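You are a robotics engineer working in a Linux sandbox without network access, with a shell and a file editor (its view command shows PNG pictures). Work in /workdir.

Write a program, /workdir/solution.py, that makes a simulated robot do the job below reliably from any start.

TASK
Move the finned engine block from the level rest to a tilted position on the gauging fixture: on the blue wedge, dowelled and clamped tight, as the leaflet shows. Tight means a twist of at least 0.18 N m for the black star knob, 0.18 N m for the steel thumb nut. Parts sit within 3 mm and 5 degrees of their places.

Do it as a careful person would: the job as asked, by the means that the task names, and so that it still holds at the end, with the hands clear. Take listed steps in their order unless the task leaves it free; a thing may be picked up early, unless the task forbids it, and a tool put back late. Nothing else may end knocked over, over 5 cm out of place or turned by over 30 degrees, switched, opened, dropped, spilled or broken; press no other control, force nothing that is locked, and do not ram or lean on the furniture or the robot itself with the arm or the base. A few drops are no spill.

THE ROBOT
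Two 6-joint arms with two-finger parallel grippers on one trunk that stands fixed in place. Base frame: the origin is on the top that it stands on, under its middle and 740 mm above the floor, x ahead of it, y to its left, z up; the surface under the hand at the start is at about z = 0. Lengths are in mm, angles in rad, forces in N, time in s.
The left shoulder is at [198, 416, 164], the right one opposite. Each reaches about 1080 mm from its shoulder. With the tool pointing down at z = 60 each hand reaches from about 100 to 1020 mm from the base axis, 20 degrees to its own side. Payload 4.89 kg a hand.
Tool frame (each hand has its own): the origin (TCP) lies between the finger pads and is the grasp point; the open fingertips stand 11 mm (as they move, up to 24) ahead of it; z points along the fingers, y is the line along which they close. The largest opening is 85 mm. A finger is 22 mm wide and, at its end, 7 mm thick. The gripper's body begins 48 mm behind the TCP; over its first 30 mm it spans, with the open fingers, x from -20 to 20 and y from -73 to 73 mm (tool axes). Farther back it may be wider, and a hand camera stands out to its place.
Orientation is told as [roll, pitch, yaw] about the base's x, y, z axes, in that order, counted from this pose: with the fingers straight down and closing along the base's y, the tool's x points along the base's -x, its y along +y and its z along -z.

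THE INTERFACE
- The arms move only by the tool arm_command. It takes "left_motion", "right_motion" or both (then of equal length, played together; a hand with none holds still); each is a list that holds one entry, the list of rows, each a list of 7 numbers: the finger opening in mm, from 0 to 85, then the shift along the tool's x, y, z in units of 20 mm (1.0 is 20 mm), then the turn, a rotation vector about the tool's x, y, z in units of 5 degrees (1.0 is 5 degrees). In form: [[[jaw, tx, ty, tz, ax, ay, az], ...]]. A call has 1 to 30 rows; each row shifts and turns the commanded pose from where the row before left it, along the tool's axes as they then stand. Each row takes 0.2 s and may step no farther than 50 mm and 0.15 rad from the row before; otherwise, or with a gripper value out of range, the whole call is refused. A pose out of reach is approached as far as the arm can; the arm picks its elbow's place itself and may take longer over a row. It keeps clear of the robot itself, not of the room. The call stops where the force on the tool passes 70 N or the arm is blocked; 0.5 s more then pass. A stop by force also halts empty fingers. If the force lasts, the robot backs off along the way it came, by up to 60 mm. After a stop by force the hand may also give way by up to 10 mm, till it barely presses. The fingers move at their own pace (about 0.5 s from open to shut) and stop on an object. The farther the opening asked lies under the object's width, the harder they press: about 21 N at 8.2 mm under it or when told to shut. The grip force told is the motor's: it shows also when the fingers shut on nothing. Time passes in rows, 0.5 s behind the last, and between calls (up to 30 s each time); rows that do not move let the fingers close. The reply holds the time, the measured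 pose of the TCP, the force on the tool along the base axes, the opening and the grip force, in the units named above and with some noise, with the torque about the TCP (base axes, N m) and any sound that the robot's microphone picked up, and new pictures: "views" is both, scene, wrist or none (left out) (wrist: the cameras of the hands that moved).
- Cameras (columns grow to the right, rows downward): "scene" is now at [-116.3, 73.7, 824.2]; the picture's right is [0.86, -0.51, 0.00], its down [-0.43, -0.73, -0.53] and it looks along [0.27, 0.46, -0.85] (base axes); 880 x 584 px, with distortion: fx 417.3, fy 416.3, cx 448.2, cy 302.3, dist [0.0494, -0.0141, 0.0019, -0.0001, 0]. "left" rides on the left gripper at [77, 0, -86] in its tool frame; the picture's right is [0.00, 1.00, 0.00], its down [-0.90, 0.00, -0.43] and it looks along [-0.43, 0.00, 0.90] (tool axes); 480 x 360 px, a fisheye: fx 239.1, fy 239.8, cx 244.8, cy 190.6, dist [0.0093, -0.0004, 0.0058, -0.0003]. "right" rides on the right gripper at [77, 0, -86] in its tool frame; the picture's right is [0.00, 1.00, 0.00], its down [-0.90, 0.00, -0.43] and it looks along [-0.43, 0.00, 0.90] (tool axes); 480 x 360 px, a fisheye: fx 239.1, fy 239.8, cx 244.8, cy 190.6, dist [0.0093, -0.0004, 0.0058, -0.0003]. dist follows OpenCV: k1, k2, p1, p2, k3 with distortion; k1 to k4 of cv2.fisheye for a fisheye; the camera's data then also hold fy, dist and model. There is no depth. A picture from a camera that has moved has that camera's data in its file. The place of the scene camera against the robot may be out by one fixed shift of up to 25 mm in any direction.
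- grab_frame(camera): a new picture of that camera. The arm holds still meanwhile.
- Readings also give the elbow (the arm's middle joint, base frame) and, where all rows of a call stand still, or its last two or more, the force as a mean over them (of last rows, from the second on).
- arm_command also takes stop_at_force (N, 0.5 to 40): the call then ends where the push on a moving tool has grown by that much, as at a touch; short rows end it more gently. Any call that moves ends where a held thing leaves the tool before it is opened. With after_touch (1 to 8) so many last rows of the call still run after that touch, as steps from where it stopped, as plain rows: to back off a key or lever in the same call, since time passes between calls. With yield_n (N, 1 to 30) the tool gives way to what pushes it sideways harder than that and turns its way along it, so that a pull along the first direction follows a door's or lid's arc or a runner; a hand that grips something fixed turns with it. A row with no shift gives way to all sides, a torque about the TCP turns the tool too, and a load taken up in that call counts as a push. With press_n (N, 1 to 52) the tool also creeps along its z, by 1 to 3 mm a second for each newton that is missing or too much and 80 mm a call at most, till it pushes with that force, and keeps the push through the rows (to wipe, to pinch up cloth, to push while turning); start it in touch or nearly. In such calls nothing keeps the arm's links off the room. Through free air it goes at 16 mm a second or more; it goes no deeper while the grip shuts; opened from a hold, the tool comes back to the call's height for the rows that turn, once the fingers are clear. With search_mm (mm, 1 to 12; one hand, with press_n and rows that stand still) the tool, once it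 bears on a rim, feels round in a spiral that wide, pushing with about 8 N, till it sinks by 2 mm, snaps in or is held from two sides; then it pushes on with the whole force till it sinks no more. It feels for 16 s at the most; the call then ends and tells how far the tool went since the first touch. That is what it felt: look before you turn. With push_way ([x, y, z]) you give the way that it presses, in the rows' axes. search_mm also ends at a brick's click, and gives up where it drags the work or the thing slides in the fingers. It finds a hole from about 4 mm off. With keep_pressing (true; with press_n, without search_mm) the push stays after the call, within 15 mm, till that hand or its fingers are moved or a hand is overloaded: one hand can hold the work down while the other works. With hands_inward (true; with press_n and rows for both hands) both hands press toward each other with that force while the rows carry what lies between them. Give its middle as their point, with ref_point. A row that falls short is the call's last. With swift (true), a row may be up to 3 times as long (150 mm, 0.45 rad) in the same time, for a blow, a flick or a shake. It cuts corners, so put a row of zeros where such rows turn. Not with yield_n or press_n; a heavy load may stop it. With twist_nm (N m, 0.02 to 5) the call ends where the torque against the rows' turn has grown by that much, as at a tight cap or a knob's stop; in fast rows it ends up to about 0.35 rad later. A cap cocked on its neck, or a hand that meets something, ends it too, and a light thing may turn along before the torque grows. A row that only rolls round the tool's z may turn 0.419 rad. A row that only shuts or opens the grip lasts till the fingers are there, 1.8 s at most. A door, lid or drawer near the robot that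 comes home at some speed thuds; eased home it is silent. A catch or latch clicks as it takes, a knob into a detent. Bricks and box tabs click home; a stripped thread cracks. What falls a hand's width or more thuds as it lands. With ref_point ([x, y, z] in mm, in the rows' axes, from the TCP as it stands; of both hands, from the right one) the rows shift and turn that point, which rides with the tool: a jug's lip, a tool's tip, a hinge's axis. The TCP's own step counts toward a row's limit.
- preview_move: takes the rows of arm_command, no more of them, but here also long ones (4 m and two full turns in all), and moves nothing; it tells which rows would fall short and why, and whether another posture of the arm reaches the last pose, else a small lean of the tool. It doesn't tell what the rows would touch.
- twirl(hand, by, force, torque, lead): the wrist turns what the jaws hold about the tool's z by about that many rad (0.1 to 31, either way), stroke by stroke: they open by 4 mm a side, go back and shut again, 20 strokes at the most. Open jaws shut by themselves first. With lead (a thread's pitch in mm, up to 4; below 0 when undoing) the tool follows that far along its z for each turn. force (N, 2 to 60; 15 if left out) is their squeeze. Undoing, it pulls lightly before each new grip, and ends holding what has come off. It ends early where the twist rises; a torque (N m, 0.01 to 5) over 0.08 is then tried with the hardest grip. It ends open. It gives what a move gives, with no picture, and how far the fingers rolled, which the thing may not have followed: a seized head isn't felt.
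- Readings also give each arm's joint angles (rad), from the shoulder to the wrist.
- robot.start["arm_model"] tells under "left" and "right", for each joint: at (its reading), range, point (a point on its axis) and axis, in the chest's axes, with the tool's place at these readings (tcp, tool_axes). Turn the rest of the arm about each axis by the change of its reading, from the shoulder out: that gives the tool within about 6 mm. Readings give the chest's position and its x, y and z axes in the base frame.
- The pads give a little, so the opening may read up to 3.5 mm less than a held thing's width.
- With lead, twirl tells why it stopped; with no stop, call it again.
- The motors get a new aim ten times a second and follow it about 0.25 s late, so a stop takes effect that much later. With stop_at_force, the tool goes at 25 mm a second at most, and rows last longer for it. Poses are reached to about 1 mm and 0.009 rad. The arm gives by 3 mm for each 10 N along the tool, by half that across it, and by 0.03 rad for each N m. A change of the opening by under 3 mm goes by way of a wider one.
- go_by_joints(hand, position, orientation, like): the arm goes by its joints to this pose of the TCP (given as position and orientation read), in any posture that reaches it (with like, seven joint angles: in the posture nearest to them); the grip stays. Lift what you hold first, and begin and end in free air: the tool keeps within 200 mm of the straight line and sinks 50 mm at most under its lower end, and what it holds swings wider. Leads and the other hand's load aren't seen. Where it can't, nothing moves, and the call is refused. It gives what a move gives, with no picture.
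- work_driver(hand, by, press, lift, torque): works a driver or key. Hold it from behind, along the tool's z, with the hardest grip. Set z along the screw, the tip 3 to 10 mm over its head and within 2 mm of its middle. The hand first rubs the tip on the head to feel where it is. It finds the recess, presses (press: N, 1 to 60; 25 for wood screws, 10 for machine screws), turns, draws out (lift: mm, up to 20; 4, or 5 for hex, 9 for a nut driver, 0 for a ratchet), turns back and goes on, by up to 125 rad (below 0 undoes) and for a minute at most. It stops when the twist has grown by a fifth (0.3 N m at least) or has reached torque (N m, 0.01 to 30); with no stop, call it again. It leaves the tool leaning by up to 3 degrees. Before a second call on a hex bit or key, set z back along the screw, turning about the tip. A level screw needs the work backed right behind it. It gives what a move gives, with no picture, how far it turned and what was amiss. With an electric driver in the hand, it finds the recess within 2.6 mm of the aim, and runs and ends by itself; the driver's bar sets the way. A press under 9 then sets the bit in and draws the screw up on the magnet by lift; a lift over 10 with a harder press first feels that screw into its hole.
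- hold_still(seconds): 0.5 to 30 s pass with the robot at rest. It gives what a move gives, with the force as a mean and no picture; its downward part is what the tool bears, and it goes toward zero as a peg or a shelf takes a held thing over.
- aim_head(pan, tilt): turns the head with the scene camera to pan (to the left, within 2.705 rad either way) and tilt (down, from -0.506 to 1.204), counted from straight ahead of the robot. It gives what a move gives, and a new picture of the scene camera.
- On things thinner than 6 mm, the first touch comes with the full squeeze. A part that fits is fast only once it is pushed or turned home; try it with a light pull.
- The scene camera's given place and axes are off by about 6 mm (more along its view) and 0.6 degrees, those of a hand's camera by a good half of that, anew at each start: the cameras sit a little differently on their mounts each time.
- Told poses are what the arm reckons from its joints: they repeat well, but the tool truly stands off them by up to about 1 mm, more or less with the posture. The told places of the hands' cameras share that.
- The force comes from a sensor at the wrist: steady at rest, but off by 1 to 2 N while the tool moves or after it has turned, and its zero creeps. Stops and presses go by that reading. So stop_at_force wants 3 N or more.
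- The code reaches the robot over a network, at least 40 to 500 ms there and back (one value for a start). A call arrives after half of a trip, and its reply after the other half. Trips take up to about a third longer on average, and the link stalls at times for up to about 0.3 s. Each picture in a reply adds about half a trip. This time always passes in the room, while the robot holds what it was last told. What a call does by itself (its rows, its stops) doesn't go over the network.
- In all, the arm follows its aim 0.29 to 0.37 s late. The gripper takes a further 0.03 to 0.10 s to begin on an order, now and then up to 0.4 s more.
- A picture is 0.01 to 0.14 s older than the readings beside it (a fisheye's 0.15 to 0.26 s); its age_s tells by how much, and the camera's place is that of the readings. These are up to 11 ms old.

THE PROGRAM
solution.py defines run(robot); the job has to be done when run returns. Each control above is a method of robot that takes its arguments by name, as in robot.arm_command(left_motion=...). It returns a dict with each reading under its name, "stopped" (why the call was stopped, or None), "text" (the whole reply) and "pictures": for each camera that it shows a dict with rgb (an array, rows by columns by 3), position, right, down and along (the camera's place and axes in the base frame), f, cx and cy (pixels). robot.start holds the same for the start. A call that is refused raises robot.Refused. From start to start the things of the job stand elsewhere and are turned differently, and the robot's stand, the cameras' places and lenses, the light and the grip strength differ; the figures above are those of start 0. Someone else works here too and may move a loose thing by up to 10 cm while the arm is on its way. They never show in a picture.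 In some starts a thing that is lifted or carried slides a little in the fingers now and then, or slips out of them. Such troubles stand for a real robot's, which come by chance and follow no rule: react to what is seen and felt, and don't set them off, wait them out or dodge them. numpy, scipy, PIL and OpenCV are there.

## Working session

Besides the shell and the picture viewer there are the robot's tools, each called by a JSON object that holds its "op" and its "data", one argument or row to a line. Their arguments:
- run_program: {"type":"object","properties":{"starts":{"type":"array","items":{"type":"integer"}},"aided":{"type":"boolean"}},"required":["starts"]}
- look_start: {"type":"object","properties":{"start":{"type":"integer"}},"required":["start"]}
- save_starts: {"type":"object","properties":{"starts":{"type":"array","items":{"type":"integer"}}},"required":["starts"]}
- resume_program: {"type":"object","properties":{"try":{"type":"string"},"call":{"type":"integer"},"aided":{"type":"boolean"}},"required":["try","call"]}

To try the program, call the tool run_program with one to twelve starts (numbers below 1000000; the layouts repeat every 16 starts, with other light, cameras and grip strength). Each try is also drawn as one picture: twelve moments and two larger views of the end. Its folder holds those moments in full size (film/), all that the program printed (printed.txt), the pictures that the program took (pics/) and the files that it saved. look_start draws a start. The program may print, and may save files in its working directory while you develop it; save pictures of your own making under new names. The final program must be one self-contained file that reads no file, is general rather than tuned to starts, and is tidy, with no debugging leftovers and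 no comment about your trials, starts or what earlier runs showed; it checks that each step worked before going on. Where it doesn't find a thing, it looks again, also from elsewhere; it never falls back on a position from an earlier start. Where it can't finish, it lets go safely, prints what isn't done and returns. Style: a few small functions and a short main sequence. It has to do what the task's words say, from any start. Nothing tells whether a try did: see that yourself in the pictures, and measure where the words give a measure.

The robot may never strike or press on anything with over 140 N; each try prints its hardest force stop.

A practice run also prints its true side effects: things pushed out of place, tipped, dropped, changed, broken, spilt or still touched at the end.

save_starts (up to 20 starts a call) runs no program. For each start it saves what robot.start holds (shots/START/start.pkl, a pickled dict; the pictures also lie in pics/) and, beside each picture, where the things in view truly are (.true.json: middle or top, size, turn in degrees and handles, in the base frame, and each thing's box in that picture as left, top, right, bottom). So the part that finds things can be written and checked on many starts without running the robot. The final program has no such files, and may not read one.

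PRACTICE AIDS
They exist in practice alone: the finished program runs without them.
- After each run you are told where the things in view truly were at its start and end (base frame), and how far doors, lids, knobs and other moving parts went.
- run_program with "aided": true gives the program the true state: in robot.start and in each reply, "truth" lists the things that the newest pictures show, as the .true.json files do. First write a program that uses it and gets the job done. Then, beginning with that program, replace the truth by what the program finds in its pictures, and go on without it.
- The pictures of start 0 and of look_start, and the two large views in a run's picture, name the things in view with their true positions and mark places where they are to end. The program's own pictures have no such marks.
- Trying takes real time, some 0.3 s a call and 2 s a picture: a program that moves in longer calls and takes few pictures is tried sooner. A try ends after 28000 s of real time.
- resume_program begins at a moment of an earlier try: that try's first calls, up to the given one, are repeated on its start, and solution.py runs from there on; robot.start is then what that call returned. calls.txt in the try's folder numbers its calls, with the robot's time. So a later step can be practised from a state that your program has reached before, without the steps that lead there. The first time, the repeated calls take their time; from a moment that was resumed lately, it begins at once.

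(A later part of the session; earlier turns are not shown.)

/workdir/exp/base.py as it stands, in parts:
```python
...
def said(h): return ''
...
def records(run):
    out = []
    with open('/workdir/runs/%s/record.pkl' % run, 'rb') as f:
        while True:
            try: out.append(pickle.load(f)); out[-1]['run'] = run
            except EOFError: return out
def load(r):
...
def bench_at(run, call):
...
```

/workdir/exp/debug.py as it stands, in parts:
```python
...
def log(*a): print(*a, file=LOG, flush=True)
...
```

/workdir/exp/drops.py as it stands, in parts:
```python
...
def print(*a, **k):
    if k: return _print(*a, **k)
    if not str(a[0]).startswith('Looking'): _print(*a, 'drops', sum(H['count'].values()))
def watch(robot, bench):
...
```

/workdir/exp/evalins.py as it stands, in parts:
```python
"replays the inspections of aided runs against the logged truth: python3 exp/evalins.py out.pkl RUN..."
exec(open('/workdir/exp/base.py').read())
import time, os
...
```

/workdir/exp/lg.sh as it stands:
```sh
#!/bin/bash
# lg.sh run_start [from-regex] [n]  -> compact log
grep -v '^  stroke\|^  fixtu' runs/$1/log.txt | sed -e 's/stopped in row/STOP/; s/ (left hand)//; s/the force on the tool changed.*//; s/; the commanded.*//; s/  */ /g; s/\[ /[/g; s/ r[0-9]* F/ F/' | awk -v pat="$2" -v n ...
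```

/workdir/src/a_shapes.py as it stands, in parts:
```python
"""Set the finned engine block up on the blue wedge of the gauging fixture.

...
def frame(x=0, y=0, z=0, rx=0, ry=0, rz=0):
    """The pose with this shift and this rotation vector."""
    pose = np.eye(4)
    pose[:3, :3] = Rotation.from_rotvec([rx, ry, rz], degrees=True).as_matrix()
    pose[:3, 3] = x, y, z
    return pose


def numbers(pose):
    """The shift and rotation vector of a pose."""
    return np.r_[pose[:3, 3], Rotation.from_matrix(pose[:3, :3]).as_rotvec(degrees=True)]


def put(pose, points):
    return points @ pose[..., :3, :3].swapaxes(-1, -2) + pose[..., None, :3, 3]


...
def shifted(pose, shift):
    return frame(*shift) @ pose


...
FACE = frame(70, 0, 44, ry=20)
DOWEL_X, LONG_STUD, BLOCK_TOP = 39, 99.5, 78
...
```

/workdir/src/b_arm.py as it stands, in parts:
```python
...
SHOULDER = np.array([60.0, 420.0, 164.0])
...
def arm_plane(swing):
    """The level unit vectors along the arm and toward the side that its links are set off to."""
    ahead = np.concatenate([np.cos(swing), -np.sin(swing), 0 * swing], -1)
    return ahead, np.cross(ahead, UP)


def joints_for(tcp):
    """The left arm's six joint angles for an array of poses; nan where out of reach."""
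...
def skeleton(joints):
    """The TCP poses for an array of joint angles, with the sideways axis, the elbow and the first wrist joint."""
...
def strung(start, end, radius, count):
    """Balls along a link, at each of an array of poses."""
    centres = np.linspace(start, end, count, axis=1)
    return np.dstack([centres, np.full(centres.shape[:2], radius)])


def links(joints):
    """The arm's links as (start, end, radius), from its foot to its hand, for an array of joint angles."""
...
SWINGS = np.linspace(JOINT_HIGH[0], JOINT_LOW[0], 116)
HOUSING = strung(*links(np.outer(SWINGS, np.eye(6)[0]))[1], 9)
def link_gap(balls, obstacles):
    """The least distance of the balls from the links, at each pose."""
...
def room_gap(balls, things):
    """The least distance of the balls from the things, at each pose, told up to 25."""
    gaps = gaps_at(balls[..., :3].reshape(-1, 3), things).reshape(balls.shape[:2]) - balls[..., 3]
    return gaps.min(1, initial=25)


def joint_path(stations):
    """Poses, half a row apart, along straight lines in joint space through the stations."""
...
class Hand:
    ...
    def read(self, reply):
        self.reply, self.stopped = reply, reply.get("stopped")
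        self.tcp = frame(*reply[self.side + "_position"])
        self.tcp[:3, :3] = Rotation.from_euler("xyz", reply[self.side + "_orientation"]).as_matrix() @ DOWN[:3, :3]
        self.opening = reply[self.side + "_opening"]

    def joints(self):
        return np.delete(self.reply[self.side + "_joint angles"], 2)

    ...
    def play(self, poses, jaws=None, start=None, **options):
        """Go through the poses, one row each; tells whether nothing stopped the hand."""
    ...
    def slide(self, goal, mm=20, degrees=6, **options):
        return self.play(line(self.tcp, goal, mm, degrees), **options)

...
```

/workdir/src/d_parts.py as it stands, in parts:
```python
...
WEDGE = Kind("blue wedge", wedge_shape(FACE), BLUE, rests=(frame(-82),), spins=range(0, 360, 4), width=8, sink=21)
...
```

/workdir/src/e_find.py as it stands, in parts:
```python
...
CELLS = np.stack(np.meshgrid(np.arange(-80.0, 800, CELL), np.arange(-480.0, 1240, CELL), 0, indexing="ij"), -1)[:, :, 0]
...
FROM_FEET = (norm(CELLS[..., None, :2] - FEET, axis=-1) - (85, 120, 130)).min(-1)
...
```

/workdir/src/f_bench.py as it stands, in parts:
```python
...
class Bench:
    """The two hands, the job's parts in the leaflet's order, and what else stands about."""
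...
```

```bash
cd /workdir; export OMP_NUM_THREADS=1; cat exp/base.py; cat > /tmp/g1.py <<'E'
exec(open('/workdir/exp/base.py').read())
import pickle
recs=[]
f=open('/workdir/runs/047_start118/record.pkl','rb')
while True:
    try: recs.append(pickle.load(f))
    except EOFError: break
for r in recs:
    if 270<r['call']<400 and r['tag'] in('inspect','take','hold'):
        print(r['tag'],r['kind'],r['call'],numbers(r['pose']).round(1),[ (n,numbers(p).round(1).tolist()) for n,p in r['things'] if 'wedge' in n or 'fixture' in n][:3] if r['call']<275 else '')
        for pos,tcp,op in r['views']: print('    ',joints_for(tcp[None])[0].round(3))
W=[p for r in recs if r['call']==274 for n,p in r['things'] if n=='blue wedge'][0]
print(numbers(W), put(W@FACE,np.array([[0,0,LONG_STUD]])))
for j in ([-1.36,0.61,1.43,1.58,1.51,2.39],[-1.32,0.56,1.31,1.47,1.55,2.1]):
    j=np.array([j]); L=links(j)
    stud=put(W@FACE,np.c_[np.zeros(20),np.zeros(20),np.linspace(0,LONG_STUD,20)])
    for k in (1,2):
        a,b,r=L[k]; print(k,a,b,r, link_gap(np.c_[stud,np.full(20,4)][None],[L[k]]), room_gap(strung(a,b,r,8),[(WEDGE.shape,W)]), room_gap(strung(a,b,r,80),[(WEDGE.shape,W)]))
E
python3 /tmp/g1.py
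```

```text
"offline: loads src + debug stubs; view_of(file, opening)"
import glob, json, pickle, sys
for _f in sorted(glob.glob('/workdir/src/*.py')): exec(compile(open(_f).read(), _f, 'exec'))
np.set_printoptions(suppress=True, precision=2, linewidth=220)
def log(*a): print(*a)
def now(h): return ''
def said(h): return ''
def show(*a, **k): pass
def keep(*a): pass
def told(kind, pose): return np.r_[centre(kind.shape, pose), np.degrees(np.arctan2(pose[1, 0], pose[0, 0])), angle(pose[:3, 2], UP)].round(1)
CAM = frame(77, 0, -86); CAM[:3, :3] = Rotation.from_matrix(np.transpose([[0, 1, 0], [-.9, 0, -.43], [-.43, 0, .9]])).as_matrix()
def view_of(f, opening=85):
    p = json.load(open(f.replace('.png', '.json'))); p['rgb'] = cv2.imread(f)[:, :, ::-1].copy()
    t = frame(*p['position']); t[:3, :3] = Rotation.from_matrix(np.transpose([p[k] for k in ("right", "down", "along")])).as_matrix()
    return View(p, t @ inv(CAM), opening, np.zeros((0, 4)))
def overlay(v, shape, pose, size=120, zoom=3.2, others=(), gamma=.6):
    c = v.project(centre(shape, pose)[None])[0].round().astype(int); h = size // 2
    raw = cv2.copyMakeBorder(v.picture['rgb'], 400, 400, 400, 400, 0)[c[1] + 400 - h:c[1] + 400 + h, c[0] + 400 - h:c[0] + 400 + h]
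    im = cv2.resize((255 * (raw / 255.) ** gamma).astype(np.uint8), None, fx=zoom, fy=zoom, interpolation=cv2.INTER_CUBIC)
    for q in v.outline(shape, pose, others)[1]: cv2.circle(im, tuple(((q - c + h + .5) * zoom - .5).round().astype(int)), 1, (255, 0, 255), -1)
    return im[:, :, ::-1]
def montage(ims, n=4):
    ims = list(ims)
    while len(ims) % n: ims.append(0 * ims[0])
    cv2.imwrite('/workdir/pics/m.png', np.vstack([np.hstack(ims[i:i + n]) for i in range(0, len(ims), n)]))
KINDS = {k.name: k for k in PLAINEST + [FIXTURE, LEAFLET]}
_PICS = {}
def records(run):
    out = []
    with open('/workdir/runs/%s/record.pkl' % run, 'rb') as f:
        while True:
            try: out.append(pickle.load(f)); out[-1]['run'] = run
            except EOFError: return out
def load(r):
    "views, kind, things of a record; sets the mount"
    run = r['run']
    if run not in _PICS:
        F = sorted(glob.glob('/workdir/runs/%s/pics/*_left.json' % run), key=lambda f: int(f.split('/')[-1].split('_')[0])); _PICS[run] = F, np.array([json.load(open(f))['position'] for f in F])
    F, P = _PICS[run]; View.mount = r['mount'] if norm(r['mount'][:3, 3]) > 50 else CAM @ r['mount']; views = []
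    for pos, tcp, opening in r['views']:
        d = norm(P - pos, axis=1); f = F[r.get('pic') or int(d.argmin())]
        p = json.load(open(f)); p['rgb'] = cv2.imread(f.replace('.json', '.png'))[:, :, ::-1].copy()
        v = View(p, tcp, opening, np.zeros((0, 4))); v.file = f; views.append(v)
    return views, KINDS[r['kind']], [(KINDS[n].shape, p) for n, p in r['things']]
def label(im, text):
    im = np.ascontiguousarray(im); cv2.putText(im, text, (4, 16), 0, .5, (0, 255, 255), 1, cv2.LINE_AA); return im
class Fake:
    "a robot that only holds readings"
    def __init__(self, left=PARKED, right=PARKED):
        self.start = {}
        for s, j in (('left', left), ('right', right)): self.start.update(readings(s, j))
def readings(s, j, opening=85.):
    t = skeleton(np.array(j)[None])[0][0]; t = t if s == 'left' else MIRROR @ t @ MIRROR
    return {s + '_position': t[:3, 3], s + '_orientation': Rotation.from_matrix(t[:3, :3] @ DOWN[:3, :3]).as_euler('xyz'), s + '_opening': opening, s + '_joint angles': np.insert(j, 2, 0)}
def place(hand, tcp, opening=85.):
    hand.read({**hand.reply, **readings(hand.side, joints_for(hand.mirrored(tcp)), opening)})
def pics_views(run, ids):
    "views from a run's left pictures, by their order"
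    F = sorted(glob.glob('/workdir/runs/%s/pics/*_left.json' % run), key=lambda f: int(f.split('/')[-1].split('_')[0])); out = []; B = Bench(Fake())
    for i in ids:
        p = json.load(open(F[i])); p['rgb'] = cv2.imread(F[i].replace('.json', '.png'))[:, :, ::-1].copy()
        t = frame(*p['position']); t[:3, :3] = Rotation.from_matrix(np.transpose([p[k] for k in ("right", "down", "along")])).as_matrix()
        place(B.left, t @ inv(CAM)); out.append(View(p, t @ inv(CAM), 85, np.vstack([B.left.balls(), B.right.balls()])))
    return out
def bench_of(run):
    View.mount = None; B = Bench(Fake()); V = pics_views(run, range(1, 14)); look = B.look; B.look = lambda *a: V[9:]
    B.find_fixture(V[:9]); B.take_stock(V[:9]); del B.look
    return B
def bench_at(run, call):
    "the bench as it was known at the last inspect up to that call"
    R = [r for r in records(run) if r['call'] <= call]; st = [r for r in R if r['tag'] == 'stock'][-1]; last = [r for r in R if 'state' in r][-1]
    B = Bench(Fake()); V = load(st)[0]
    for v in V: place(B.left, v.tcp); v.__init__(v.picture, v.tcp, v.opening, np.vstack([B.left.balls(), B.right.balls()]))
    B.tint, B.drop, B.doubted = last['tint'], last['drop'], list(last['doubted']); B.heights = walled(carve([Clues(v, B.tint) for v in V]))
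    for p, s in zip(B.parts, last['state']): p.pose, p.guesses, p.fitted = s
    if last['tag'] == 'inspect':
        part = next(p for p in B.parts if p.kind.name == last['kind'] and p.pose is not None and np.allclose(p.pose, last['last'])); part.pose = last['pose']; place(B.left, last['views'][-1][1])
    else: part = None
    B.map_the_rest(); return B, part, V
inspect thumb nut 271 [318.4 912.4  14.1 -68.8  69.6  68.8] [('fixture', [235.2, 560.4, 0.0, -0.0, 0.0, -90.0]), ('red wedge', [315.3, 285.3, -0.4, -0.0, 0.0, -89.9]), ('blue wedge', [234.6, 561.1, 15.7, -0.0, 0.0, -90.0])]
     [-1.33  0.32  1.88  2.19  1.57 -2.21]
     [-1.33  0.31  1.89  2.2   1.57 -0.46]
take thumb nut 274 [318.1 912.5  14.1 -68.7  69.6  68.7] [('fixture', [235.2, 560.4, 0.0, -0.0, 0.0, -90.0]), ('red wedge', [315.3, 285.3, -0.4, -0.0, 0.0, -89.9]), ('blue wedge', [234.6, 561.1, 15.7, -0.0, 0.0, -90.0])]
     [-1.37  0.53  1.55  1.75  1.51  0.18]
hold thumb nut 279 [332.  907.7  31.9 -67.2  69.5  67.9] 
     [-1.34  0.54  1.63  1.83  1.5   0.18]
hold thumb nut 281 [320.3 912.6  39.1 -38.1  38.5  83.7] 
     [-1.29  0.33  2.16  2.83  1.67  0.27]
inspect thumb nut 321 [321.7 912.2   6.7 -32.3  41.5  70.8] 
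     [-1.33  0.31  1.9   2.22  1.57 -2.2 ]
     [-1.33  0.32  1.89  2.21  1.57 -0.45]
inspect thumb nut 365 [321.4 912.3   6.8 -31.8  41.7  69.8] 
     [-1.32  0.31  1.9   2.21  1.57 -2.2 ]
     [-1.33  0.32  1.89  2.21  1.57 -0.45]
take thumb nut 370 [322.2 912.5   6.8 -48.6 -19.9 -70.4] 
     [-1.21  0.61  1.42  1.62  1.79 -2.58]
hold thumb nut 375 [322.4 912.8  57.4 -48.6 -20.1 -70.8] 
     [-1.22  0.56  1.5   1.65  1.79 -2.61]
hold thumb nut 379 [235.7 400.2  47.   -0.1  -0.1 -30.3] 
     [-0.17 -0.33  2.53  1.79  1.9  -0.62]
inspect thumb nut 392 [235.1 400.3  32.   -0.    0.  -30.1] 
     [-0.31 -0.72  2.61  1.79  1.76 -1.17]
     [-0.32 -0.72  2.61  1.79  1.75  0.56]
[234.6  561.14  15.71  -0.03   0.01 -89.99] [[234.67 457.15 153.24]]
1 [[ 60. 420. 164.]] [[214.5  386.94 164.  ]] 60 [9.84] [9.38] [9.38]
2 [[194.95 391.13 164.  ]] [[245.89 629.2  512.35]] 52 [14.49] [19.86] [13.93]
1 [[ 60. 420. 164.]] [[213.06 380.79 164.  ]] 60 [16.09] [15.64] [15.64]
2 [[193.68 385.75 164.  ]] [[249.71 604.44 524.08]] 52 [20.18] [24.99] [19.59]
```

View /workdir/runs/047_start118/film.png

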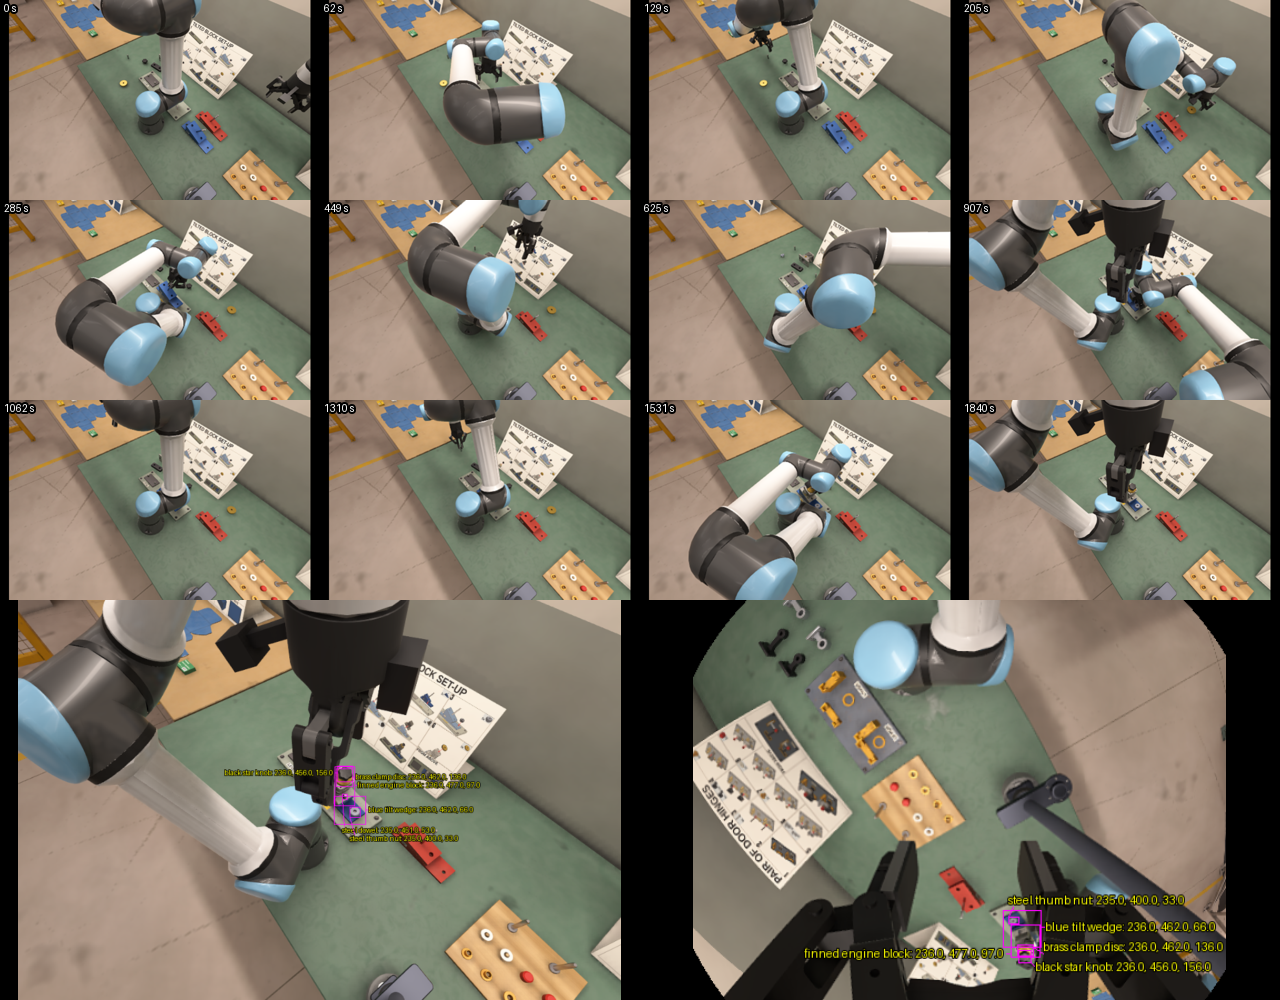

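```bash
cd /workdir; exp/lg.sh 047_start118 "" | grep "^grip\|FITTED\|^tighten"; grep -n "hardest" runs/043_start22/log.txt | cut -c1-500; cat build.sh; cat exp/jam.py | head -40; ls runs | tail -30
```

```text
grip dowel rest0 w12 take 12.0 leave 12.0 lean 0 15
grip clamp disc rest0 w50 take 12.0 leave 11.9 lean 0 11
grip star knob rest0 w38 take 11.9 leave 12.0 lean 0 23
grip blue wedge seat w8 take 10.6 leave 11.9 lean 28 8
FITTED blue wedge c149 t308 F[-2. 3.2 -1.2] jaw 85.3 
grip thumb nut seat w29 take 10.7 leave 9.4 lean 20 7
grip thumb nut seat w29 take 9.1 leave 9.6 lean 30 5
grip thumb nut rest90 w29 take -3.8 leave 10.4 lean 140 8
grip thumb nut rest49 w29 take -4.2 leave 11.9 lean 70 6
grip thumb nut seat w29 take 8.9 leave 9.4 lean 20 4
grip thumb nut seat w29 take 8.4 leave 9.6 lean 30 4
tighten thumb nut right 6 100 135 35
FITTED thumb nut c465 t965 F[-2. 3.6 2.6] jaw 85.3 
grip dowel seat w12 take 10.7 leave 11.2 lean 20 7
FITTED dowel c496 t1021 F[-0.8 0.6 -1. ] jaw 85.3 
grip dowel seat w12 take 10.7 leave 11.0 lean 20 7
grip dowel rest0 w12 take 0.3 leave 11.8 lean 60 6
grip dowel seat w12 take 10.8 leave 11.0 lean 20 7
grip dowel rest0 w12 take 2.7 leave 11.5 lean 50 7
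grip dowel seat w12 take 10.8 leave 11.0 lean 20 7
FITTED dowel c667 t1340 F[-3.2 6.1 0.6] jaw 85.3 
grip engine block rest90 w56 take -17.9 leave 12.0 lean 90 6
grip engine block rest0 w56 take 4.3 leave 12.0 lean 50 6
grip engine block seat w56 take 11.7 leave 11.6 lean 10 14
FITTED engine block c747 t1489 F[-2.7 2.8 -0.8] jaw 85.3 
grip clamp disc seat w50 take 11.7 leave 8.8 lean 10 7
FITTED clamp disc c779 t1546 F[-2.3 2.7 0. ] jaw 85.3 
grip star knob seat w38 take 11.7 leave 11.8 lean 10 14
grip star knob seat w38 take 11.6 leave 11.8 lean 10 14
tighten star knob right 0 115 170 0
FITTED star knob c910 t1834 F[-0.5 1.2 0.6] jaw 85.3 
326:  astray [-0.27 -0.19  0.1   0.07  0.2  -0.01] [-1.    0.13  1.88  2.01  1.57  1.69] left joints allow a turn about the tool's z of: [4.712, -1.222] hardest press of base, trunk or arm so far: 39 N
#!/bin/bash
# build.sh            -> development build (logs, overlays)
# build.sh final      -> clean build;   build.sh extra.py -> development build + extra
cd /workdir
if [ "$1" = final ]; then cat src/*.py | grep -v '  #D$' > solution.py; else cat src/*.py exp/debug.py "$@" > solution.py; fi
python3 -m py_compile solution.py; wc -l solution.py

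# practice harness: the block's first try at its seat is aimed 4.5 mm off
_lower, J = lower, []
def lower(hand, part, place, goal):
    if part.kind is BLOCK and place.is_seat and not J:
        J.append(1); way = [(-4.5, 0), (0, 4.5), (4.5, 0), (-3.5, -3.5)][int(hand.robot.start['pictures']['scene']['rgb'].sum()) % 4]
        log('JAM', way); goal = place.poses[0] @ frame(*way) @ inv(place.poses[0]) @ goal
    return _lower(hand, part, place, goal)
045_start101
045_start102
045_start103
045_start104
045_start105
045_start106
045_start107
045_start108
045_start111
045_start96
045_start97
045_start99
046_start106
046_start107
046_start108
046_start96
046_start97
046_start99
047_start114
047_start115
047_start116
047_start117
047_start118
047_start120
047_start121
047_start122
047_start123
047_start125
047_start126
047_start127
```

```bash
cd /workdir; sed -n 578,600p runs/047_start118/calls.txt | tr '\n' ';'; cat > exp/probe.py <<'E'

# practice harness: feel, in half-millimetre steps, where the upper arm meets the wedge's stud
def run(robot):
    bench = Bench(robot); watch(robot, bench); hand = bench.left
    W = frame(234.9, 560.6, 16, rz=-90); stud = put(W @ FACE, np.array([[0, 0, LONG_STUD]]))[0]
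    log('start', hand.joints(), hand.tcp[:3, 3])
    for lift, bend in ((0.0, 1.5), (0.3, 1.2), (0.45, 1.0), (0.6, 0.85), (0.8, 0.55)):
        q = np.array([-1.2, lift, bend, lift + bend, np.pi / 2, 0])
        hand.play([*joint_path([hand.joints(), q])[1::2]]); hand.play([skeleton(q[None])[0][0]] * 2)
        for k in range(80):
            j = hand.joints(); a = j.copy(); a[0] -= 0.004
            hand.play([hand.tcp @ inv(skeleton(j[None])[0][0]) @ skeleton(a[None])[0][0]])
            j2 = hand.joints(); L = links(j2[None]); t = said(hand)
            gaps = [room_gap(strung(*L[i], 80), [(WEDGE.shape, W)])[0] for i in (1, 2)]
            touch = 'leant' in hand.reply['text'] or hand.stopped or j2[0] - j[0] > -0.0015
            if touch or k % 8 == 0: log(lift, '%.3f %.3f d%.4f' % (j2[0], j2[1], j2[0] - j[0]), np.round(gaps, 1), t[40:200] if touch else '')
            if 'leant' in hand.reply['text'] or hand.stopped or gaps[0] < -4: break
        hand.play([*joint_path([hand.joints(), q])[1::2]])
E
./build.sh exp/probe.py
```

```text
578 1174.3 s arm_command;579 1176.6 s arm_command;580 1176.8 s grab_frame;581 1178.3 s arm_command;582 1181.2 s arm_command;583 1183.0 s arm_command;584 1185.1 s arm_command;585 1186.6 s arm_command;586 1186.8 s grab_frame;587 1188.5 s arm_command;588 1190.6 s arm_command;589 1190.8 s grab_frame;590 1192.5 s arm_command;591 1194.6 s arm_command;592 1194.9 s grab_frame;593 1197.3 s arm_command;594 1197.6 s grab_frame;595 1199.5 s arm_command;596 1201.6 s arm_command;597 1201.8 s grab_frame;598 1204.3 s arm_command;599 1204.5 s grab_frame;600 1207.0 s arm_command;1812 solution.py
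```

{"op": "resume_program", "data": {
  "try": "047_start118",
  "call": 592
}}

```text
start 118: the program ran to its end; ended at 1345 s after 130 calls; force stops 0; side effects: none; picture: runs/048_start118/film.png
truly, at the start (base frame, mm): blue tilt wedge middle [210.0, 187.0, 50.0], turned -90.0 degrees; steel dowel middle [226.0, 963.0, 18.0], turned 96.0 degrees; steel dowel middle [389.0, 600.0, 18.0], turned 68.0 degrees; finned engine block middle [441.0, 760.0, 28.0], turned -86.0 degrees; brass clamp disc middle [75.0, 765.0, 8.0], turned -72.0 degrees; steel thumb nut middle [504.0, 825.0, 9.0], turned 38.0 degrees; black star knob middle [301.0, 848.0, 13.0], turned 117.0 degrees; hinge pin middle [335.0, -63.0, 47.0], turned -90.0 degrees; red tilt wedge middle [315.0, 194.0, 58.0], turned -90.0 degrees; nylon washer middle [270.0, -37.0, 21.0], turned -90.0 degrees; nylon washer middle [270.0, -89.0, 21.0], turned -90.0 degrees; hinge pin middle [335.0, -167.0, 47.0], turned -90.0 degrees; peg board middle [270.0, -115.0, 13.0], turned -90.0 degrees; dowel holder middle [341.0, 752.0, 8.0], turned -78.0 degrees; flanged bush middle [205.0, -37.0, 18.0], turned -90.0 degrees; red locking cap middle [270.0, -141.0, 18.0], turned 0.0 degrees
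truly, at the end (base frame, mm): blue tilt wedge middle [236.0, 462.0, 66.0], turned -90.0 degrees; steel dowel middle [303.0, 936.0, 6.0], turned 46.0 degrees; steel dowel middle [236.0, 525.0, 79.0], turned 66.0 degrees; finned engine block middle [441.0, 760.0, 28.0], turned -86.0 degrees; brass clamp disc middle [479.0, 199.0, 8.0], turned -176.0 degrees; steel thumb nut middle [235.0, 400.0, 33.0], turned 120.0 degrees; black star knob middle [399.0, 479.0, 13.0], turned 61.0 degrees
```

```bash
cd /workdir; cat runs/048_start118/log.txt | cut -c1-220; ls runs/048_start118/film
```

```text
start [-0.89  0.16  1.47  1.52  1.71 -0.45] [471.1 770.2 309. ]
0.0 -1.208 0.000 d-0.0050 [25. 25.] 
0.0 -1.239 0.000 d-0.0050 [25. 25.] 
0.0 -1.269 -0.002 d-0.0040 [23. 25.] 
0.0 -1.302 -0.002 d-0.0030 [17.9 25. ] 
0.0 -1.321 -0.002 d-0.0030 [14.9 25. ] s z of: [2.967, -2.967] the left upper arm leant on something, up to 5 N hardest press of base, trunk or arm so far: 294 N stops so far: 4
0.3 -1.203 0.302 d-0.0020 [25. 25.] 
0.3 -1.236 0.300 d-0.0060 [25. 25.] 
0.3 -1.267 0.300 d-0.0030 [23.3 25. ] 
0.3 -1.299 0.298 d-0.0020 [18.4 25. ] 
0.3 -1.332 0.297 d-0.0040 [13.2 23.1] s z of: [2.967, -2.967] the left upper arm leant on something, up to 5 N hardest press of base, trunk or arm so far: 294 N stops so far: 4
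0.45 -1.206 0.449 d-0.0070 [25. 25.] 
0.45 -1.237 0.449 d-0.0030 [25. 25.] 
0.45 -1.271 0.447 d-0.0060 [22.7 25. ] 
0.45 -1.272 0.449 d-0.0010 [22.5 25. ] s z of: [2.967, -2.967] hardest press of base, trunk or arm so far: 294 N stops so far: 4
0.45 -1.302 0.447 d-0.0050 [17.9 24.3] 
0.45 -1.318 0.447 d-0.0040 [15.4 22.3] s z of: [2.967, -2.967] the left upper arm leant on something, up to 7 N hardest press of base, trunk or arm so far: 294 N stops so far: 4
0.6 -1.206 0.597 d-0.0050 [25. 25.] 
0.6 -1.237 0.600 d-0.0030 [25. 25.] 
0.6 -1.269 0.597 d-0.0040 [23.  23.4] 
0.6 -1.288 0.599 d-0.0030 [20.1 21.3] s z of: [2.967, -2.967] the left upper arm leant on something, up to 8 N hardest press of base, trunk or arm so far: 294 N stops so far: 4
0.8 -1.204 0.808 d-0.0030 [25.  19.3] s z of: [2.967, -2.967] the left upper arm leant on something, up to 7 N hardest press of base, trunk or arm so far: 294 N stops so far: 4
00_0s.png
01_47s.png
02_87s.png
03_162s.png
04_230s.png
05_318s.png
06_449s.png
07_625s.png
08_861s.png
09_1008s.png
10_1178s.png
11_1345s.png
```

```bash
cd /workdir; for s in 114 115 116; do echo $s; exp/lg.sh 047_start$s "" | grep "FITTED\|^fixture"; done; for f in runs/04[3-7]*/log.txt; do n=$(grep -c "joints allow" $f); [ $n -gt 0 ] && echo -n "$(basename $(dirname $f)):$(grep 'joints allow' $f | tail -1 | grep -o ' t[0-9]* ' | head -1)$(grep -c hardest $f)  "; done; cat > exp/probe.py <<'E'

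# practice harness: feel, in half-millimetre steps, where the upper arm meets the wedge's stud
def run(robot):
    bench = Bench(robot); watch(robot, bench); hand = bench.left
    W = frame(PX, 560.4, 16, rz=-90); stud = put(W @ FACE, np.array([[0, 0, LONG_STUD]]))[0]
    things = [(WEDGE.shape, W)] + [(p.kind.shape, W @ p.seat) for p in bench.job[4:] if STACK]
    log('start', hand.joints(), hand.tcp[:3, 3])
    if hand.tcp[2, 3] < 280: hand.slide(shifted(hand.tcp, [40, 0, 280 - hand.tcp[2, 3]]))
    for lift, bend, first in PROBES:
        q = np.array([first, lift, bend, lift + bend, np.pi / 2, 0]); safe = np.r_[-0.8, q[1:]]
        hand.play([*joint_path([hand.joints(), safe, q])[1::2]]); hand.play([skeleton(q[None])[0][0]] * 2)
        for k in range(200):
            j = hand.joints(); a = j.copy(); a[0] -= 0.005
            hand.play([hand.tcp @ inv(skeleton(j[None])[0][0]) @ skeleton(a[None])[0][0]])
            j2 = hand.joints(); L = links(j2[None]); t = said(hand)
            gaps = [room_gap(strung(*L[i], 80), things)[0] for i in (1, 2)]
            if 'leant' in hand.reply['text'] or hand.stopped or gaps[0] < -4 or j2[0] < -1.85: break
        ahead, side = (v[0] for v in arm_plane(j2[None, :1])); d = stud - SHOULDER; c, s = np.cos(j2[1]), np.sin(j2[1])
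        log('lift %.2f swing %.3f k %d' % (j2[1], j2[0], k), np.round(gaps, 1), 'side %.1f along %.1f perp %.1f' % (d @ side, d @ ahead * s + d[2] * c, d @ ahead * c - d[2] * s), t[45:110])
        hand.play([*joint_path([hand.joints(), safe])[1::2]])
E
cat > /tmp/p6.py <<'E'
PX, STACK = 235, False
PROBES = [(-0.7, 2.0, -1.15), (-0.35, 1.7, -1.2), (0.15, 1.3, -1.25), (0.7, 0.7, -1.15), (0.85, 0.5, -1.0), (1.0, 0.4, -0.85)]
E
./build.sh exp/probe.py /tmp/p6.py
```

```text
114
fixture 0.80 [285.06 559.98 0.45 -0.03 -0. -89.97] mount [1.81 -1.74 -3.33 0.11 -0.01 0.06] 13
FITTED blue wedge c137 t269 F[0.3 -2. -0.8] jaw 85.2 
FITTED thumb nut c231 t478 F[1.6 -2.3 -1.2] jaw 85.2 
FITTED dowel c264 t534 F[0.4 -0.5 0.4] jaw 85.2 
FITTED dowel c295 t586 F[2.5 -3.7 -1.2] jaw 84.8 
FITTED engine block c326 t641 F[-0.4 0.1 1. ] jaw 85.2 
FITTED clamp disc c357 t690 F[1. -2.2 -0.7] jaw 84.8 
FITTED star knob c445 t880 F[-0.6 0.9 0.9] jaw 85.2 
115
fixture 0.67 [285.51 560.15 0.39 -0.05 0.03 -90.02] mount [1.05 1.72 -5.98 -0.2 0.25 -0.11] 13
FITTED blue wedge c98 t188 F[-1.4 1.7 1.2] jaw 85.2 
FITTED thumb nut c190 t389 F[-0.2 1.1 6.1] jaw 85.2 
FITTED dowel c225 t445 F[0.3 -0.3 -1. ] jaw 84.8 
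FITTED dowel c256 t495 F[-0.8 3.6 6.8] jaw 85.2 
FITTED engine block c286 t545 F[0.4 0.8 2.6] jaw 85.2 
FITTED clamp disc c321 t598 F[-1. 1.1 1.9] jaw 85.2 
FITTED star knob c406 t786 F[1.5 -0.9 -3.3] jaw 85.2 
116
fixture 0.73 [285.12 560.62 -0.06 -0.01 -0.05 -89.9 ] mount [-0.2 2.49 -6.1 -0.38 0.34 -0.09] 13
FITTED blue wedge c146 t280 F[3.2 0.2 0.7] jaw 85.1 
FITTED thumb nut c237 t489 F[5.8 0.4 1.3] jaw 85.1 
FITTED dowel c272 t550 F[0. 0.9 -0.4] jaw 85.1 
FITTED dowel c373 t724 F[6.8 1.3 1.2] jaw 85.1 
FITTED engine block c404 t783 F[2.7 0.4 0.7] jaw 85.1 
FITTED clamp disc c480 t911 F[3.4 1. 1.1] jaw 84.7 
FITTED star knob c568 t1105 F[-2.2 0.6 0.3] jaw 85.1 
043_start17:0  043_start18:0  043_start19:0  043_start20:0  043_start21: t1030 0  043_start22:1  043_start24: t1541 0  043_start25:0  043_start26:0  043_start27:0  043_start28:0  043_start31: t785 0  044_start18:0  044_start19:0  045_start102: t427 0  045_start103: t240 0  045_start104: t264 0  045_start105:0  045_start106: t739 0  045_start97: t752 0  046_start106: t704 0  046_start107: t715 0  046_start108: t695 0  046_start96: t589 0  046_start97: t683 0  046_start99: t572 0  047_start117:0  047_start118:3  047_start121:0  047_start122:0  047_start126:0  047_start127: t556 0  1816 solution.py
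```

```bash
cd /workdir; sed -i 's/safe = np.r_\[-0.8, q\[1:\]\]/safe = np.r_[-1.15, q[1:]]/' exp/probe.py; cat > /tmp/p6.py <<'E'
PX, STACK = 235, False
PROBES = [(-0.7, 2.0, -1.15), (-0.35, 1.7, -1.2), (0.15, 1.3, -1.25), (0.5, 0.95, -1.25), (0.7, 0.7, -1.18)]
E
./build.sh exp/probe.py /tmp/p6.py; sed -n 228,236p runs/047_start114/calls.txt | tr '\n' ';'
```

```text
1816 solution.py
228 472.1 s grab_frame;229 476.1 s arm_command;230 478.1 s arm_command;231 478.2 s grab_frame;232 481.6 s arm_command;233 485.0 s arm_command;234 487.0 s arm_command;235 487.1 s grab_frame;236 490.2 s arm_command;
```

{"op": "resume_program", "data": {
  "try": "047_start118",
  "call": 592
}}

```text
start 118: the program ran to its end; ended at 1325 s after 108 calls; force stops 0; side effects: none; picture: runs/049_start118/film.png
truly, at the start (base frame, mm): blue tilt wedge middle [210.0, 187.0, 50.0], turned -90.0 degrees; steel dowel middle [226.0, 963.0, 18.0], turned 96.0 degrees; steel dowel middle [389.0, 600.0, 18.0], turned 68.0 degrees; finned engine block middle [441.0, 760.0, 28.0], turned -86.0 degrees; brass clamp disc middle [75.0, 765.0, 8.0], turned -72.0 degrees; steel thumb nut middle [504.0, 825.0, 9.0], turned 38.0 degrees; black star knob middle [301.0, 848.0, 13.0], turned 117.0 degrees; hinge pin middle [335.0, -63.0, 47.0], turned -90.0 degrees; red tilt wedge middle [315.0, 194.0, 58.0], turned -90.0 degrees; nylon washer middle [270.0, -37.0, 21.0], turned -90.0 degrees; nylon washer middle [270.0, -89.0, 21.0], turned -90.0 degrees; hinge pin middle [335.0, -167.0, 47.0], turned -90.0 degrees; peg board middle [270.0, -115.0, 13.0], turned -90.0 degrees; dowel holder middle [341.0, 752.0, 8.0], turned -78.0 degrees; flanged bush middle [205.0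, -37.0, 18.0], turned -90.0 degrees; red locking cap middle [270.0, -141.0, 18.0], turned 0.0 degrees
truly, at the end (base frame, mm): blue tilt wedge middle [236.0, 462.0, 66.0], turned -90.0 degrees; steel dowel middle [303.0, 936.0, 6.0], turned 46.0 degrees; steel dowel middle [236.0, 525.0, 79.0], turned 66.0 degrees; finned engine block middle [441.0, 760.0, 28.0], turned -86.0 degrees; brass clamp disc middle [479.0, 199.0, 8.0], turned -176.0 degrees; steel thumb nut middle [235.0, 400.0, 33.0], turned 120.0 degrees; black star knob middle [399.0, 479.0, 13.0], turned 61.0 degrees
```

```bash
cd /workdir; cat runs/049_start118/log.txt | cut -c1-220; cat > /tmp/p0.py <<'E'
PX, STACK = 285, False
PROBES = [(-0.5, 1.8, -1.35), (0.0, 1.5, -1.35), (0.3, 1.2, -1.35), (0.6, 0.85, -1.35), (0.8, 0.55, -1.3)]
E
sed -i 's/safe = np.r_\[-1.15, q\[1:\]\]/safe = np.r_[-1.15 if PX < 250 else -1.2, q[1:]]/' exp/probe.py; ./build.sh exp/probe.py /tmp/p0.py
```

```text
start [-0.89  0.16  1.47  1.52  1.71 -0.45] [471.  770.4 309.1]
lift -0.69 swing -1.288 k 28 [19.9 25. ] side 157.9 along -61.6 perp 57.7 f: [2.967, -2.967] the left upper arm leant on something, up to 6
lift -0.35 swing -1.302 k 20 [17.7 25. ] side 159.1 along -37.8 perp 73.0 f: [2.967, -2.967] the left upper arm leant on something, up to 5
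lift 0.15 swing -1.332 k 15 [13.1 23.8] side 161.4 along 1.1 perp 77.4 f: [2.967, -2.967] the left upper arm leant on something, up to 6
lift 0.50 swing -1.309 k 11 [16.6 21.9] side 159.6 along 29.6 perp 75.5 f: [2.967, -2.967] the left upper arm leant on something, up to 8
lift 0.70 swing -1.253 k 14 [25.  20.8] side 154.9 along 49.3 perp 75.1 f: [2.967, -2.967] the left upper arm leant on something, up to 2
1816 solution.py
```

{"op": "resume_program", "data": {
  "try": "047_start114",
  "call": 231
}}

```text
start 114: the program ran to its end; ended at 1015 s after 528 calls; force stops 0; side effects: none; picture: runs/050_start114/film.png
truly, at the start (base frame, mm): blue tilt wedge middle [260.0, 187.0, 50.0], turned -90.0 degrees; steel dowel middle [163.0, 714.0, 18.0], turned -36.0 degrees; steel dowel middle [195.0, 674.0, 18.0], turned 22.0 degrees; finned engine block middle [384.0, 658.0, 39.0], turned 87.0 degrees; brass clamp disc middle [205.0, 791.0, 8.0], turned 100.0 degrees; steel thumb nut middle [193.0, 894.0, 9.0], turned -135.0 degrees; black star knob middle [504.0, 749.0, 13.0], turned 162.0 degrees; dowel holder middle [330.0, 840.0, 8.0], turned -90.0 degrees; hinge pin middle [385.0, -63.0, 47.0], turned -90.0 degrees; red tilt wedge middle [365.0, 194.0, 58.0], turned -90.0 degrees; nylon washer middle [320.0, -37.0, 21.0], turned -90.0 degrees; nylon washer middle [320.0, -89.0, 21.0], turned -90.0 degrees; hinge pin middle [385.0, -167.0, 47.0], turned -90.0 degrees; flanged bush middle [255.0, -37.0, 18.0], turned -90.0 degrees; peg board middle [320.0, -115.0, 13.0], turned -90.0 degrees; red locking cap middle [320.0, -141.0, 18.0], turned 0.0 degrees
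truly, at the end (base frame, mm): blue tilt wedge middle [285.0, 462.0, 66.0], turned -90.0 degrees; steel dowel middle [163.0, 714.0, 18.0], turned -36.0 degrees; steel dowel middle [195.0, 674.0, 18.0], turned 22.0 degrees; finned engine block middle [384.0, 658.0, 39.0], turned 87.0 degrees; steel thumb nut middle [285.0, 400.0, 33.0], turned 45.0 degrees; black star knob middle [504.0, 749.0, 13.0], turned 162.0 degrees; dowel holder middle [330.0, 840.0, 8.0], turned -90.0 degrees
truly, parts that move: blue mailer right inner wall turns from 90 (shut) to 0 (open) degrees: 0 at the start, 0 to 0 on the way, 0 at the end
```

```bash
cd /workdir; cat runs/050_start114/log.txt | cut -c1-220
```

```text
start [-0.55 -0.77  2.61  1.84  1.57  0.33] [285.3 399.8 121.6]
lift -0.49 swing -1.855 k 99 [10.1 25. ] side 226.2 along 4.1 perp -29.8 f: [2.967, -2.967]
lift 0.01 swing -1.855 k 98 [10.1 25. ] side 226.2 along -10.7 perp -28.1 f: [2.967, -2.967]
lift 0.30 swing -1.855 k 99 [10.1 25. ] side 226.2 along -18.5 perp -23.7 f: [2.967, -2.967]
lift 0.61 swing -1.855 k 100 [10.1 25. ] side 226.2 along -24.7 perp -17.2 f: [2.967, -2.967]
lift 0.81 swing -1.855 k 111 [10.1 25. ] side 226.2 along -27.6 perp -12.0 f: [2.967, -2.967]
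```

```bash
cd /workdir; grep -n "CEILING\|FROM_FEET\|FEET\|WALL" src/c_fit.py src/e_find.py; sed -n '/^class Relief/,/^def /p' src/e_find.py; cat exp/sub.py; export OMP_NUM_THREADS=1; ./build.sh; time python3 -u exp/dry.py 6 > /tmp/dry6_old.txt; cat /tmp/dry6_old.txt
```

```text
src/e_find.py:5:CEILING = np.clip(90 + 1.4 * (CELLS[..., 0] - 260), 90, 280)
src/e_find.py:6:WALL = 400
src/e_find.py:8:FEET = np.array([SHOULDER[:2], SHOULDER[:2] * [1, -1], HEAD_POLE[0][0, :2]])
src/e_find.py:9:FROM_FEET = (norm(CELLS[..., None, :2] - FEET, axis=-1) - (85, 120, 130)).min(-1)
src/e_find.py:64:    heights, taken = 0 * CEILING, CEILING > 0
src/e_find.py:68:        taken &= z < CEILING
src/e_find.py:76:    return np.where(CELLS[..., 0] > end + 8, WALL, heights)
src/e_find.py:146:    return (large == 0) & (FROM_FEET > 15) & (CELLS[..., 0] > -10)
src/e_find.py:195:        coarse = cv2.dilate(np.where((heights > 0) & (FROM_FEET > 20), heights, -1.0), np.ones((3, 3)))[::2, ::2]
src/e_find.py:196:        self.gaps = distance_transform_edt(coarse[..., None] < np.arange(0, WALL, 2 * CELL), sampling=2 * CELL)
src/e_find.py:205:    mask = np.zeros(CEILING.shape, np.uint8)
class Relief:
    """Things of unknown shape, given by how high they stand over each cell."""

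    solids = ()

    def __init__(self, heights):
        coarse = cv2.dilate(np.where((heights > 0) & (FROM_FEET > 20), heights, -1.0), np.ones((3, 3)))[::2, ::2]
        self.gaps = distance_transform_edt(coarse[..., None] < np.arange(0, WALL, 2 * CELL), sampling=2 * CELL)

    def distance(self, points, within):
        cells = (points - CELLS[0, 0]).T / (2 * CELL)
        return map_coordinates(self.gaps, cells, order=1, mode="nearest").clip(0, within)


def footprints(things, margin):
def sub(f,a,b,n=1):
    f='/workdir/'+f; s=open(f).read(); assert s.count(a)>=1,(f,a); open(f,'w').write(s.replace(a,b) if n==0 else s.replace(a,b,n))
def between(f,a,b,new):
    f='/workdir/'+f; s=open(f).read(); i=s.index(a); j=s.index(b,i) if b else len(s); open(f,'w').write(s[:i]+new+s[j:])
1794 solution.py
The thumb nut is tight: it takes 0.40 N m.
The star knob is tight: it takes 0.40 N m.
6 20s robot 524s dowel>R(400,920) 12.0/12.0/0 disc>R(440,200) 12.0/11.9/0 knob>R(400,440) 11.9/12.0/0 wedge 10.6/11.9/28 nut 10.6/9.2/20 [r o6 f105 s80] dowel 10.7/11.0/20 dowel 10.8/10.7/20 block>R(440,840) 0.5/9.9/60 block 11.7/11.3/10 disc 11.7/8.5/10 knob 11.7/11.8/10 [r o0 f115 s170]
real	0m21.397s
user	0m21.133s
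sys	0m0.154s
```

```bash
cd /workdir; export OMP_NUM_THREADS=1; rm -rf exp/src_ctx11; cp -r src exp/src_ctx11; cat > /tmp/g2.py <<'E'
exec(open('/workdir/exp/base.py').read())
FAT = np.c_[SHOULDER + 136 * arm_plane(SWINGS[:, None])[1], np.full(len(SWINGS), 82)][:, None]
for run in sys.argv[1:]:
    R=[r for r in records(run) if r['tag']=='stock']
    for r in (R[0], R[-1]):
        c=[q['call'] for q in records(run) if q['call']>r['call'] and 'state' in q]
        if not c: continue
        B,part,V=bench_at(run,c[0])
        out=[]
        for H in (HOUSING,FAT):
            g=room_gap(H,B.things()[:1]); k=(SWINGS>-1.75); out.append('%.0f@%.2f'%(g[k].min(),SWINGS[k][g[k].argmin()]))
        near=(norm(CELLS[...,:2]-SHOULDER[:2],axis=2)<220)&(FROM_FEET>20)
        print(run,r['call'],out,'max h',B.heights[near].max(),(B.heights[near]>60).sum(),flush=True)
E
python3 -u /tmp/g2.py 047_start114 047_start115 047_start116 047_start117 047_start118 047_start120 > /tmp/o1.txt 2>&1 & python3 -u /tmp/g2.py 047_start121 047_start122 047_start123 047_start125 047_start126 047_start127 > /tmp/o2.txt 2>&1; wait; cat /tmp/o1.txt /tmp/o2.txt
```

```text
047_start114 43 ['16@1.88', '-6@1.72'] max h 88.0 756
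047_start114 78 ['16@1.88', '-6@1.72'] max h 88.0 835
047_start115 41 ['16@1.88', '-6@1.72'] max h 88.0 825
047_start115 41 ['16@1.88', '-6@1.72'] max h 88.0 825
047_start116 41 ['16@1.88', '-6@1.72'] max h 88.0 792
047_start116 445 ['16@1.88', '-6@1.72'] max h 88.0 867
047_start117 41 ['16@1.88', '-6@1.72'] max h 88.0 774
047_start117 399 ['16@1.88', '-6@1.72'] max h 88.0 858
047_start118 43 ['25@2.00', '18@2.00'] max h 16.0 0
047_start118 819 ['16@1.12', '-6@1.08'] max h 88.0 179
047_start120 42 ['16@1.88', '-6@1.72'] max h 88.0 780
047_start120 42 ['16@1.88', '-6@1.72'] max h 88.0 780
047_start121 41 ['16@1.88', '-6@1.72'] max h 88.0 779
047_start121 648 ['16@1.88', '-6@1.72'] max h 88.0 875
047_start122 41 ['16@1.88', '-6@1.72'] max h 88.0 781
047_start122 451 ['16@1.88', '-6@1.72'] max h 88.0 815
047_start123 41 ['16@1.88', '-6@1.72'] max h 88.0 799
047_start123 41 ['16@1.88', '-6@1.72'] max h 88.0 799
047_start125 44 ['16@1.88', '-6@1.72'] max h 88.0 799
047_start125 44 ['16@1.88', '-6@1.72'] max h 88.0 799
047_start126 41 ['16@1.88', '-6@1.72'] max h 88.0 801
047_start126 373 ['16@1.88', '-6@1.72'] max h 88.0 792
047_start127 42 ['16@1.88', '-6@1.72'] max h 88.0 743
047_start127 42 ['16@1.88', '-6@1.72'] max h 88.0 743
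```

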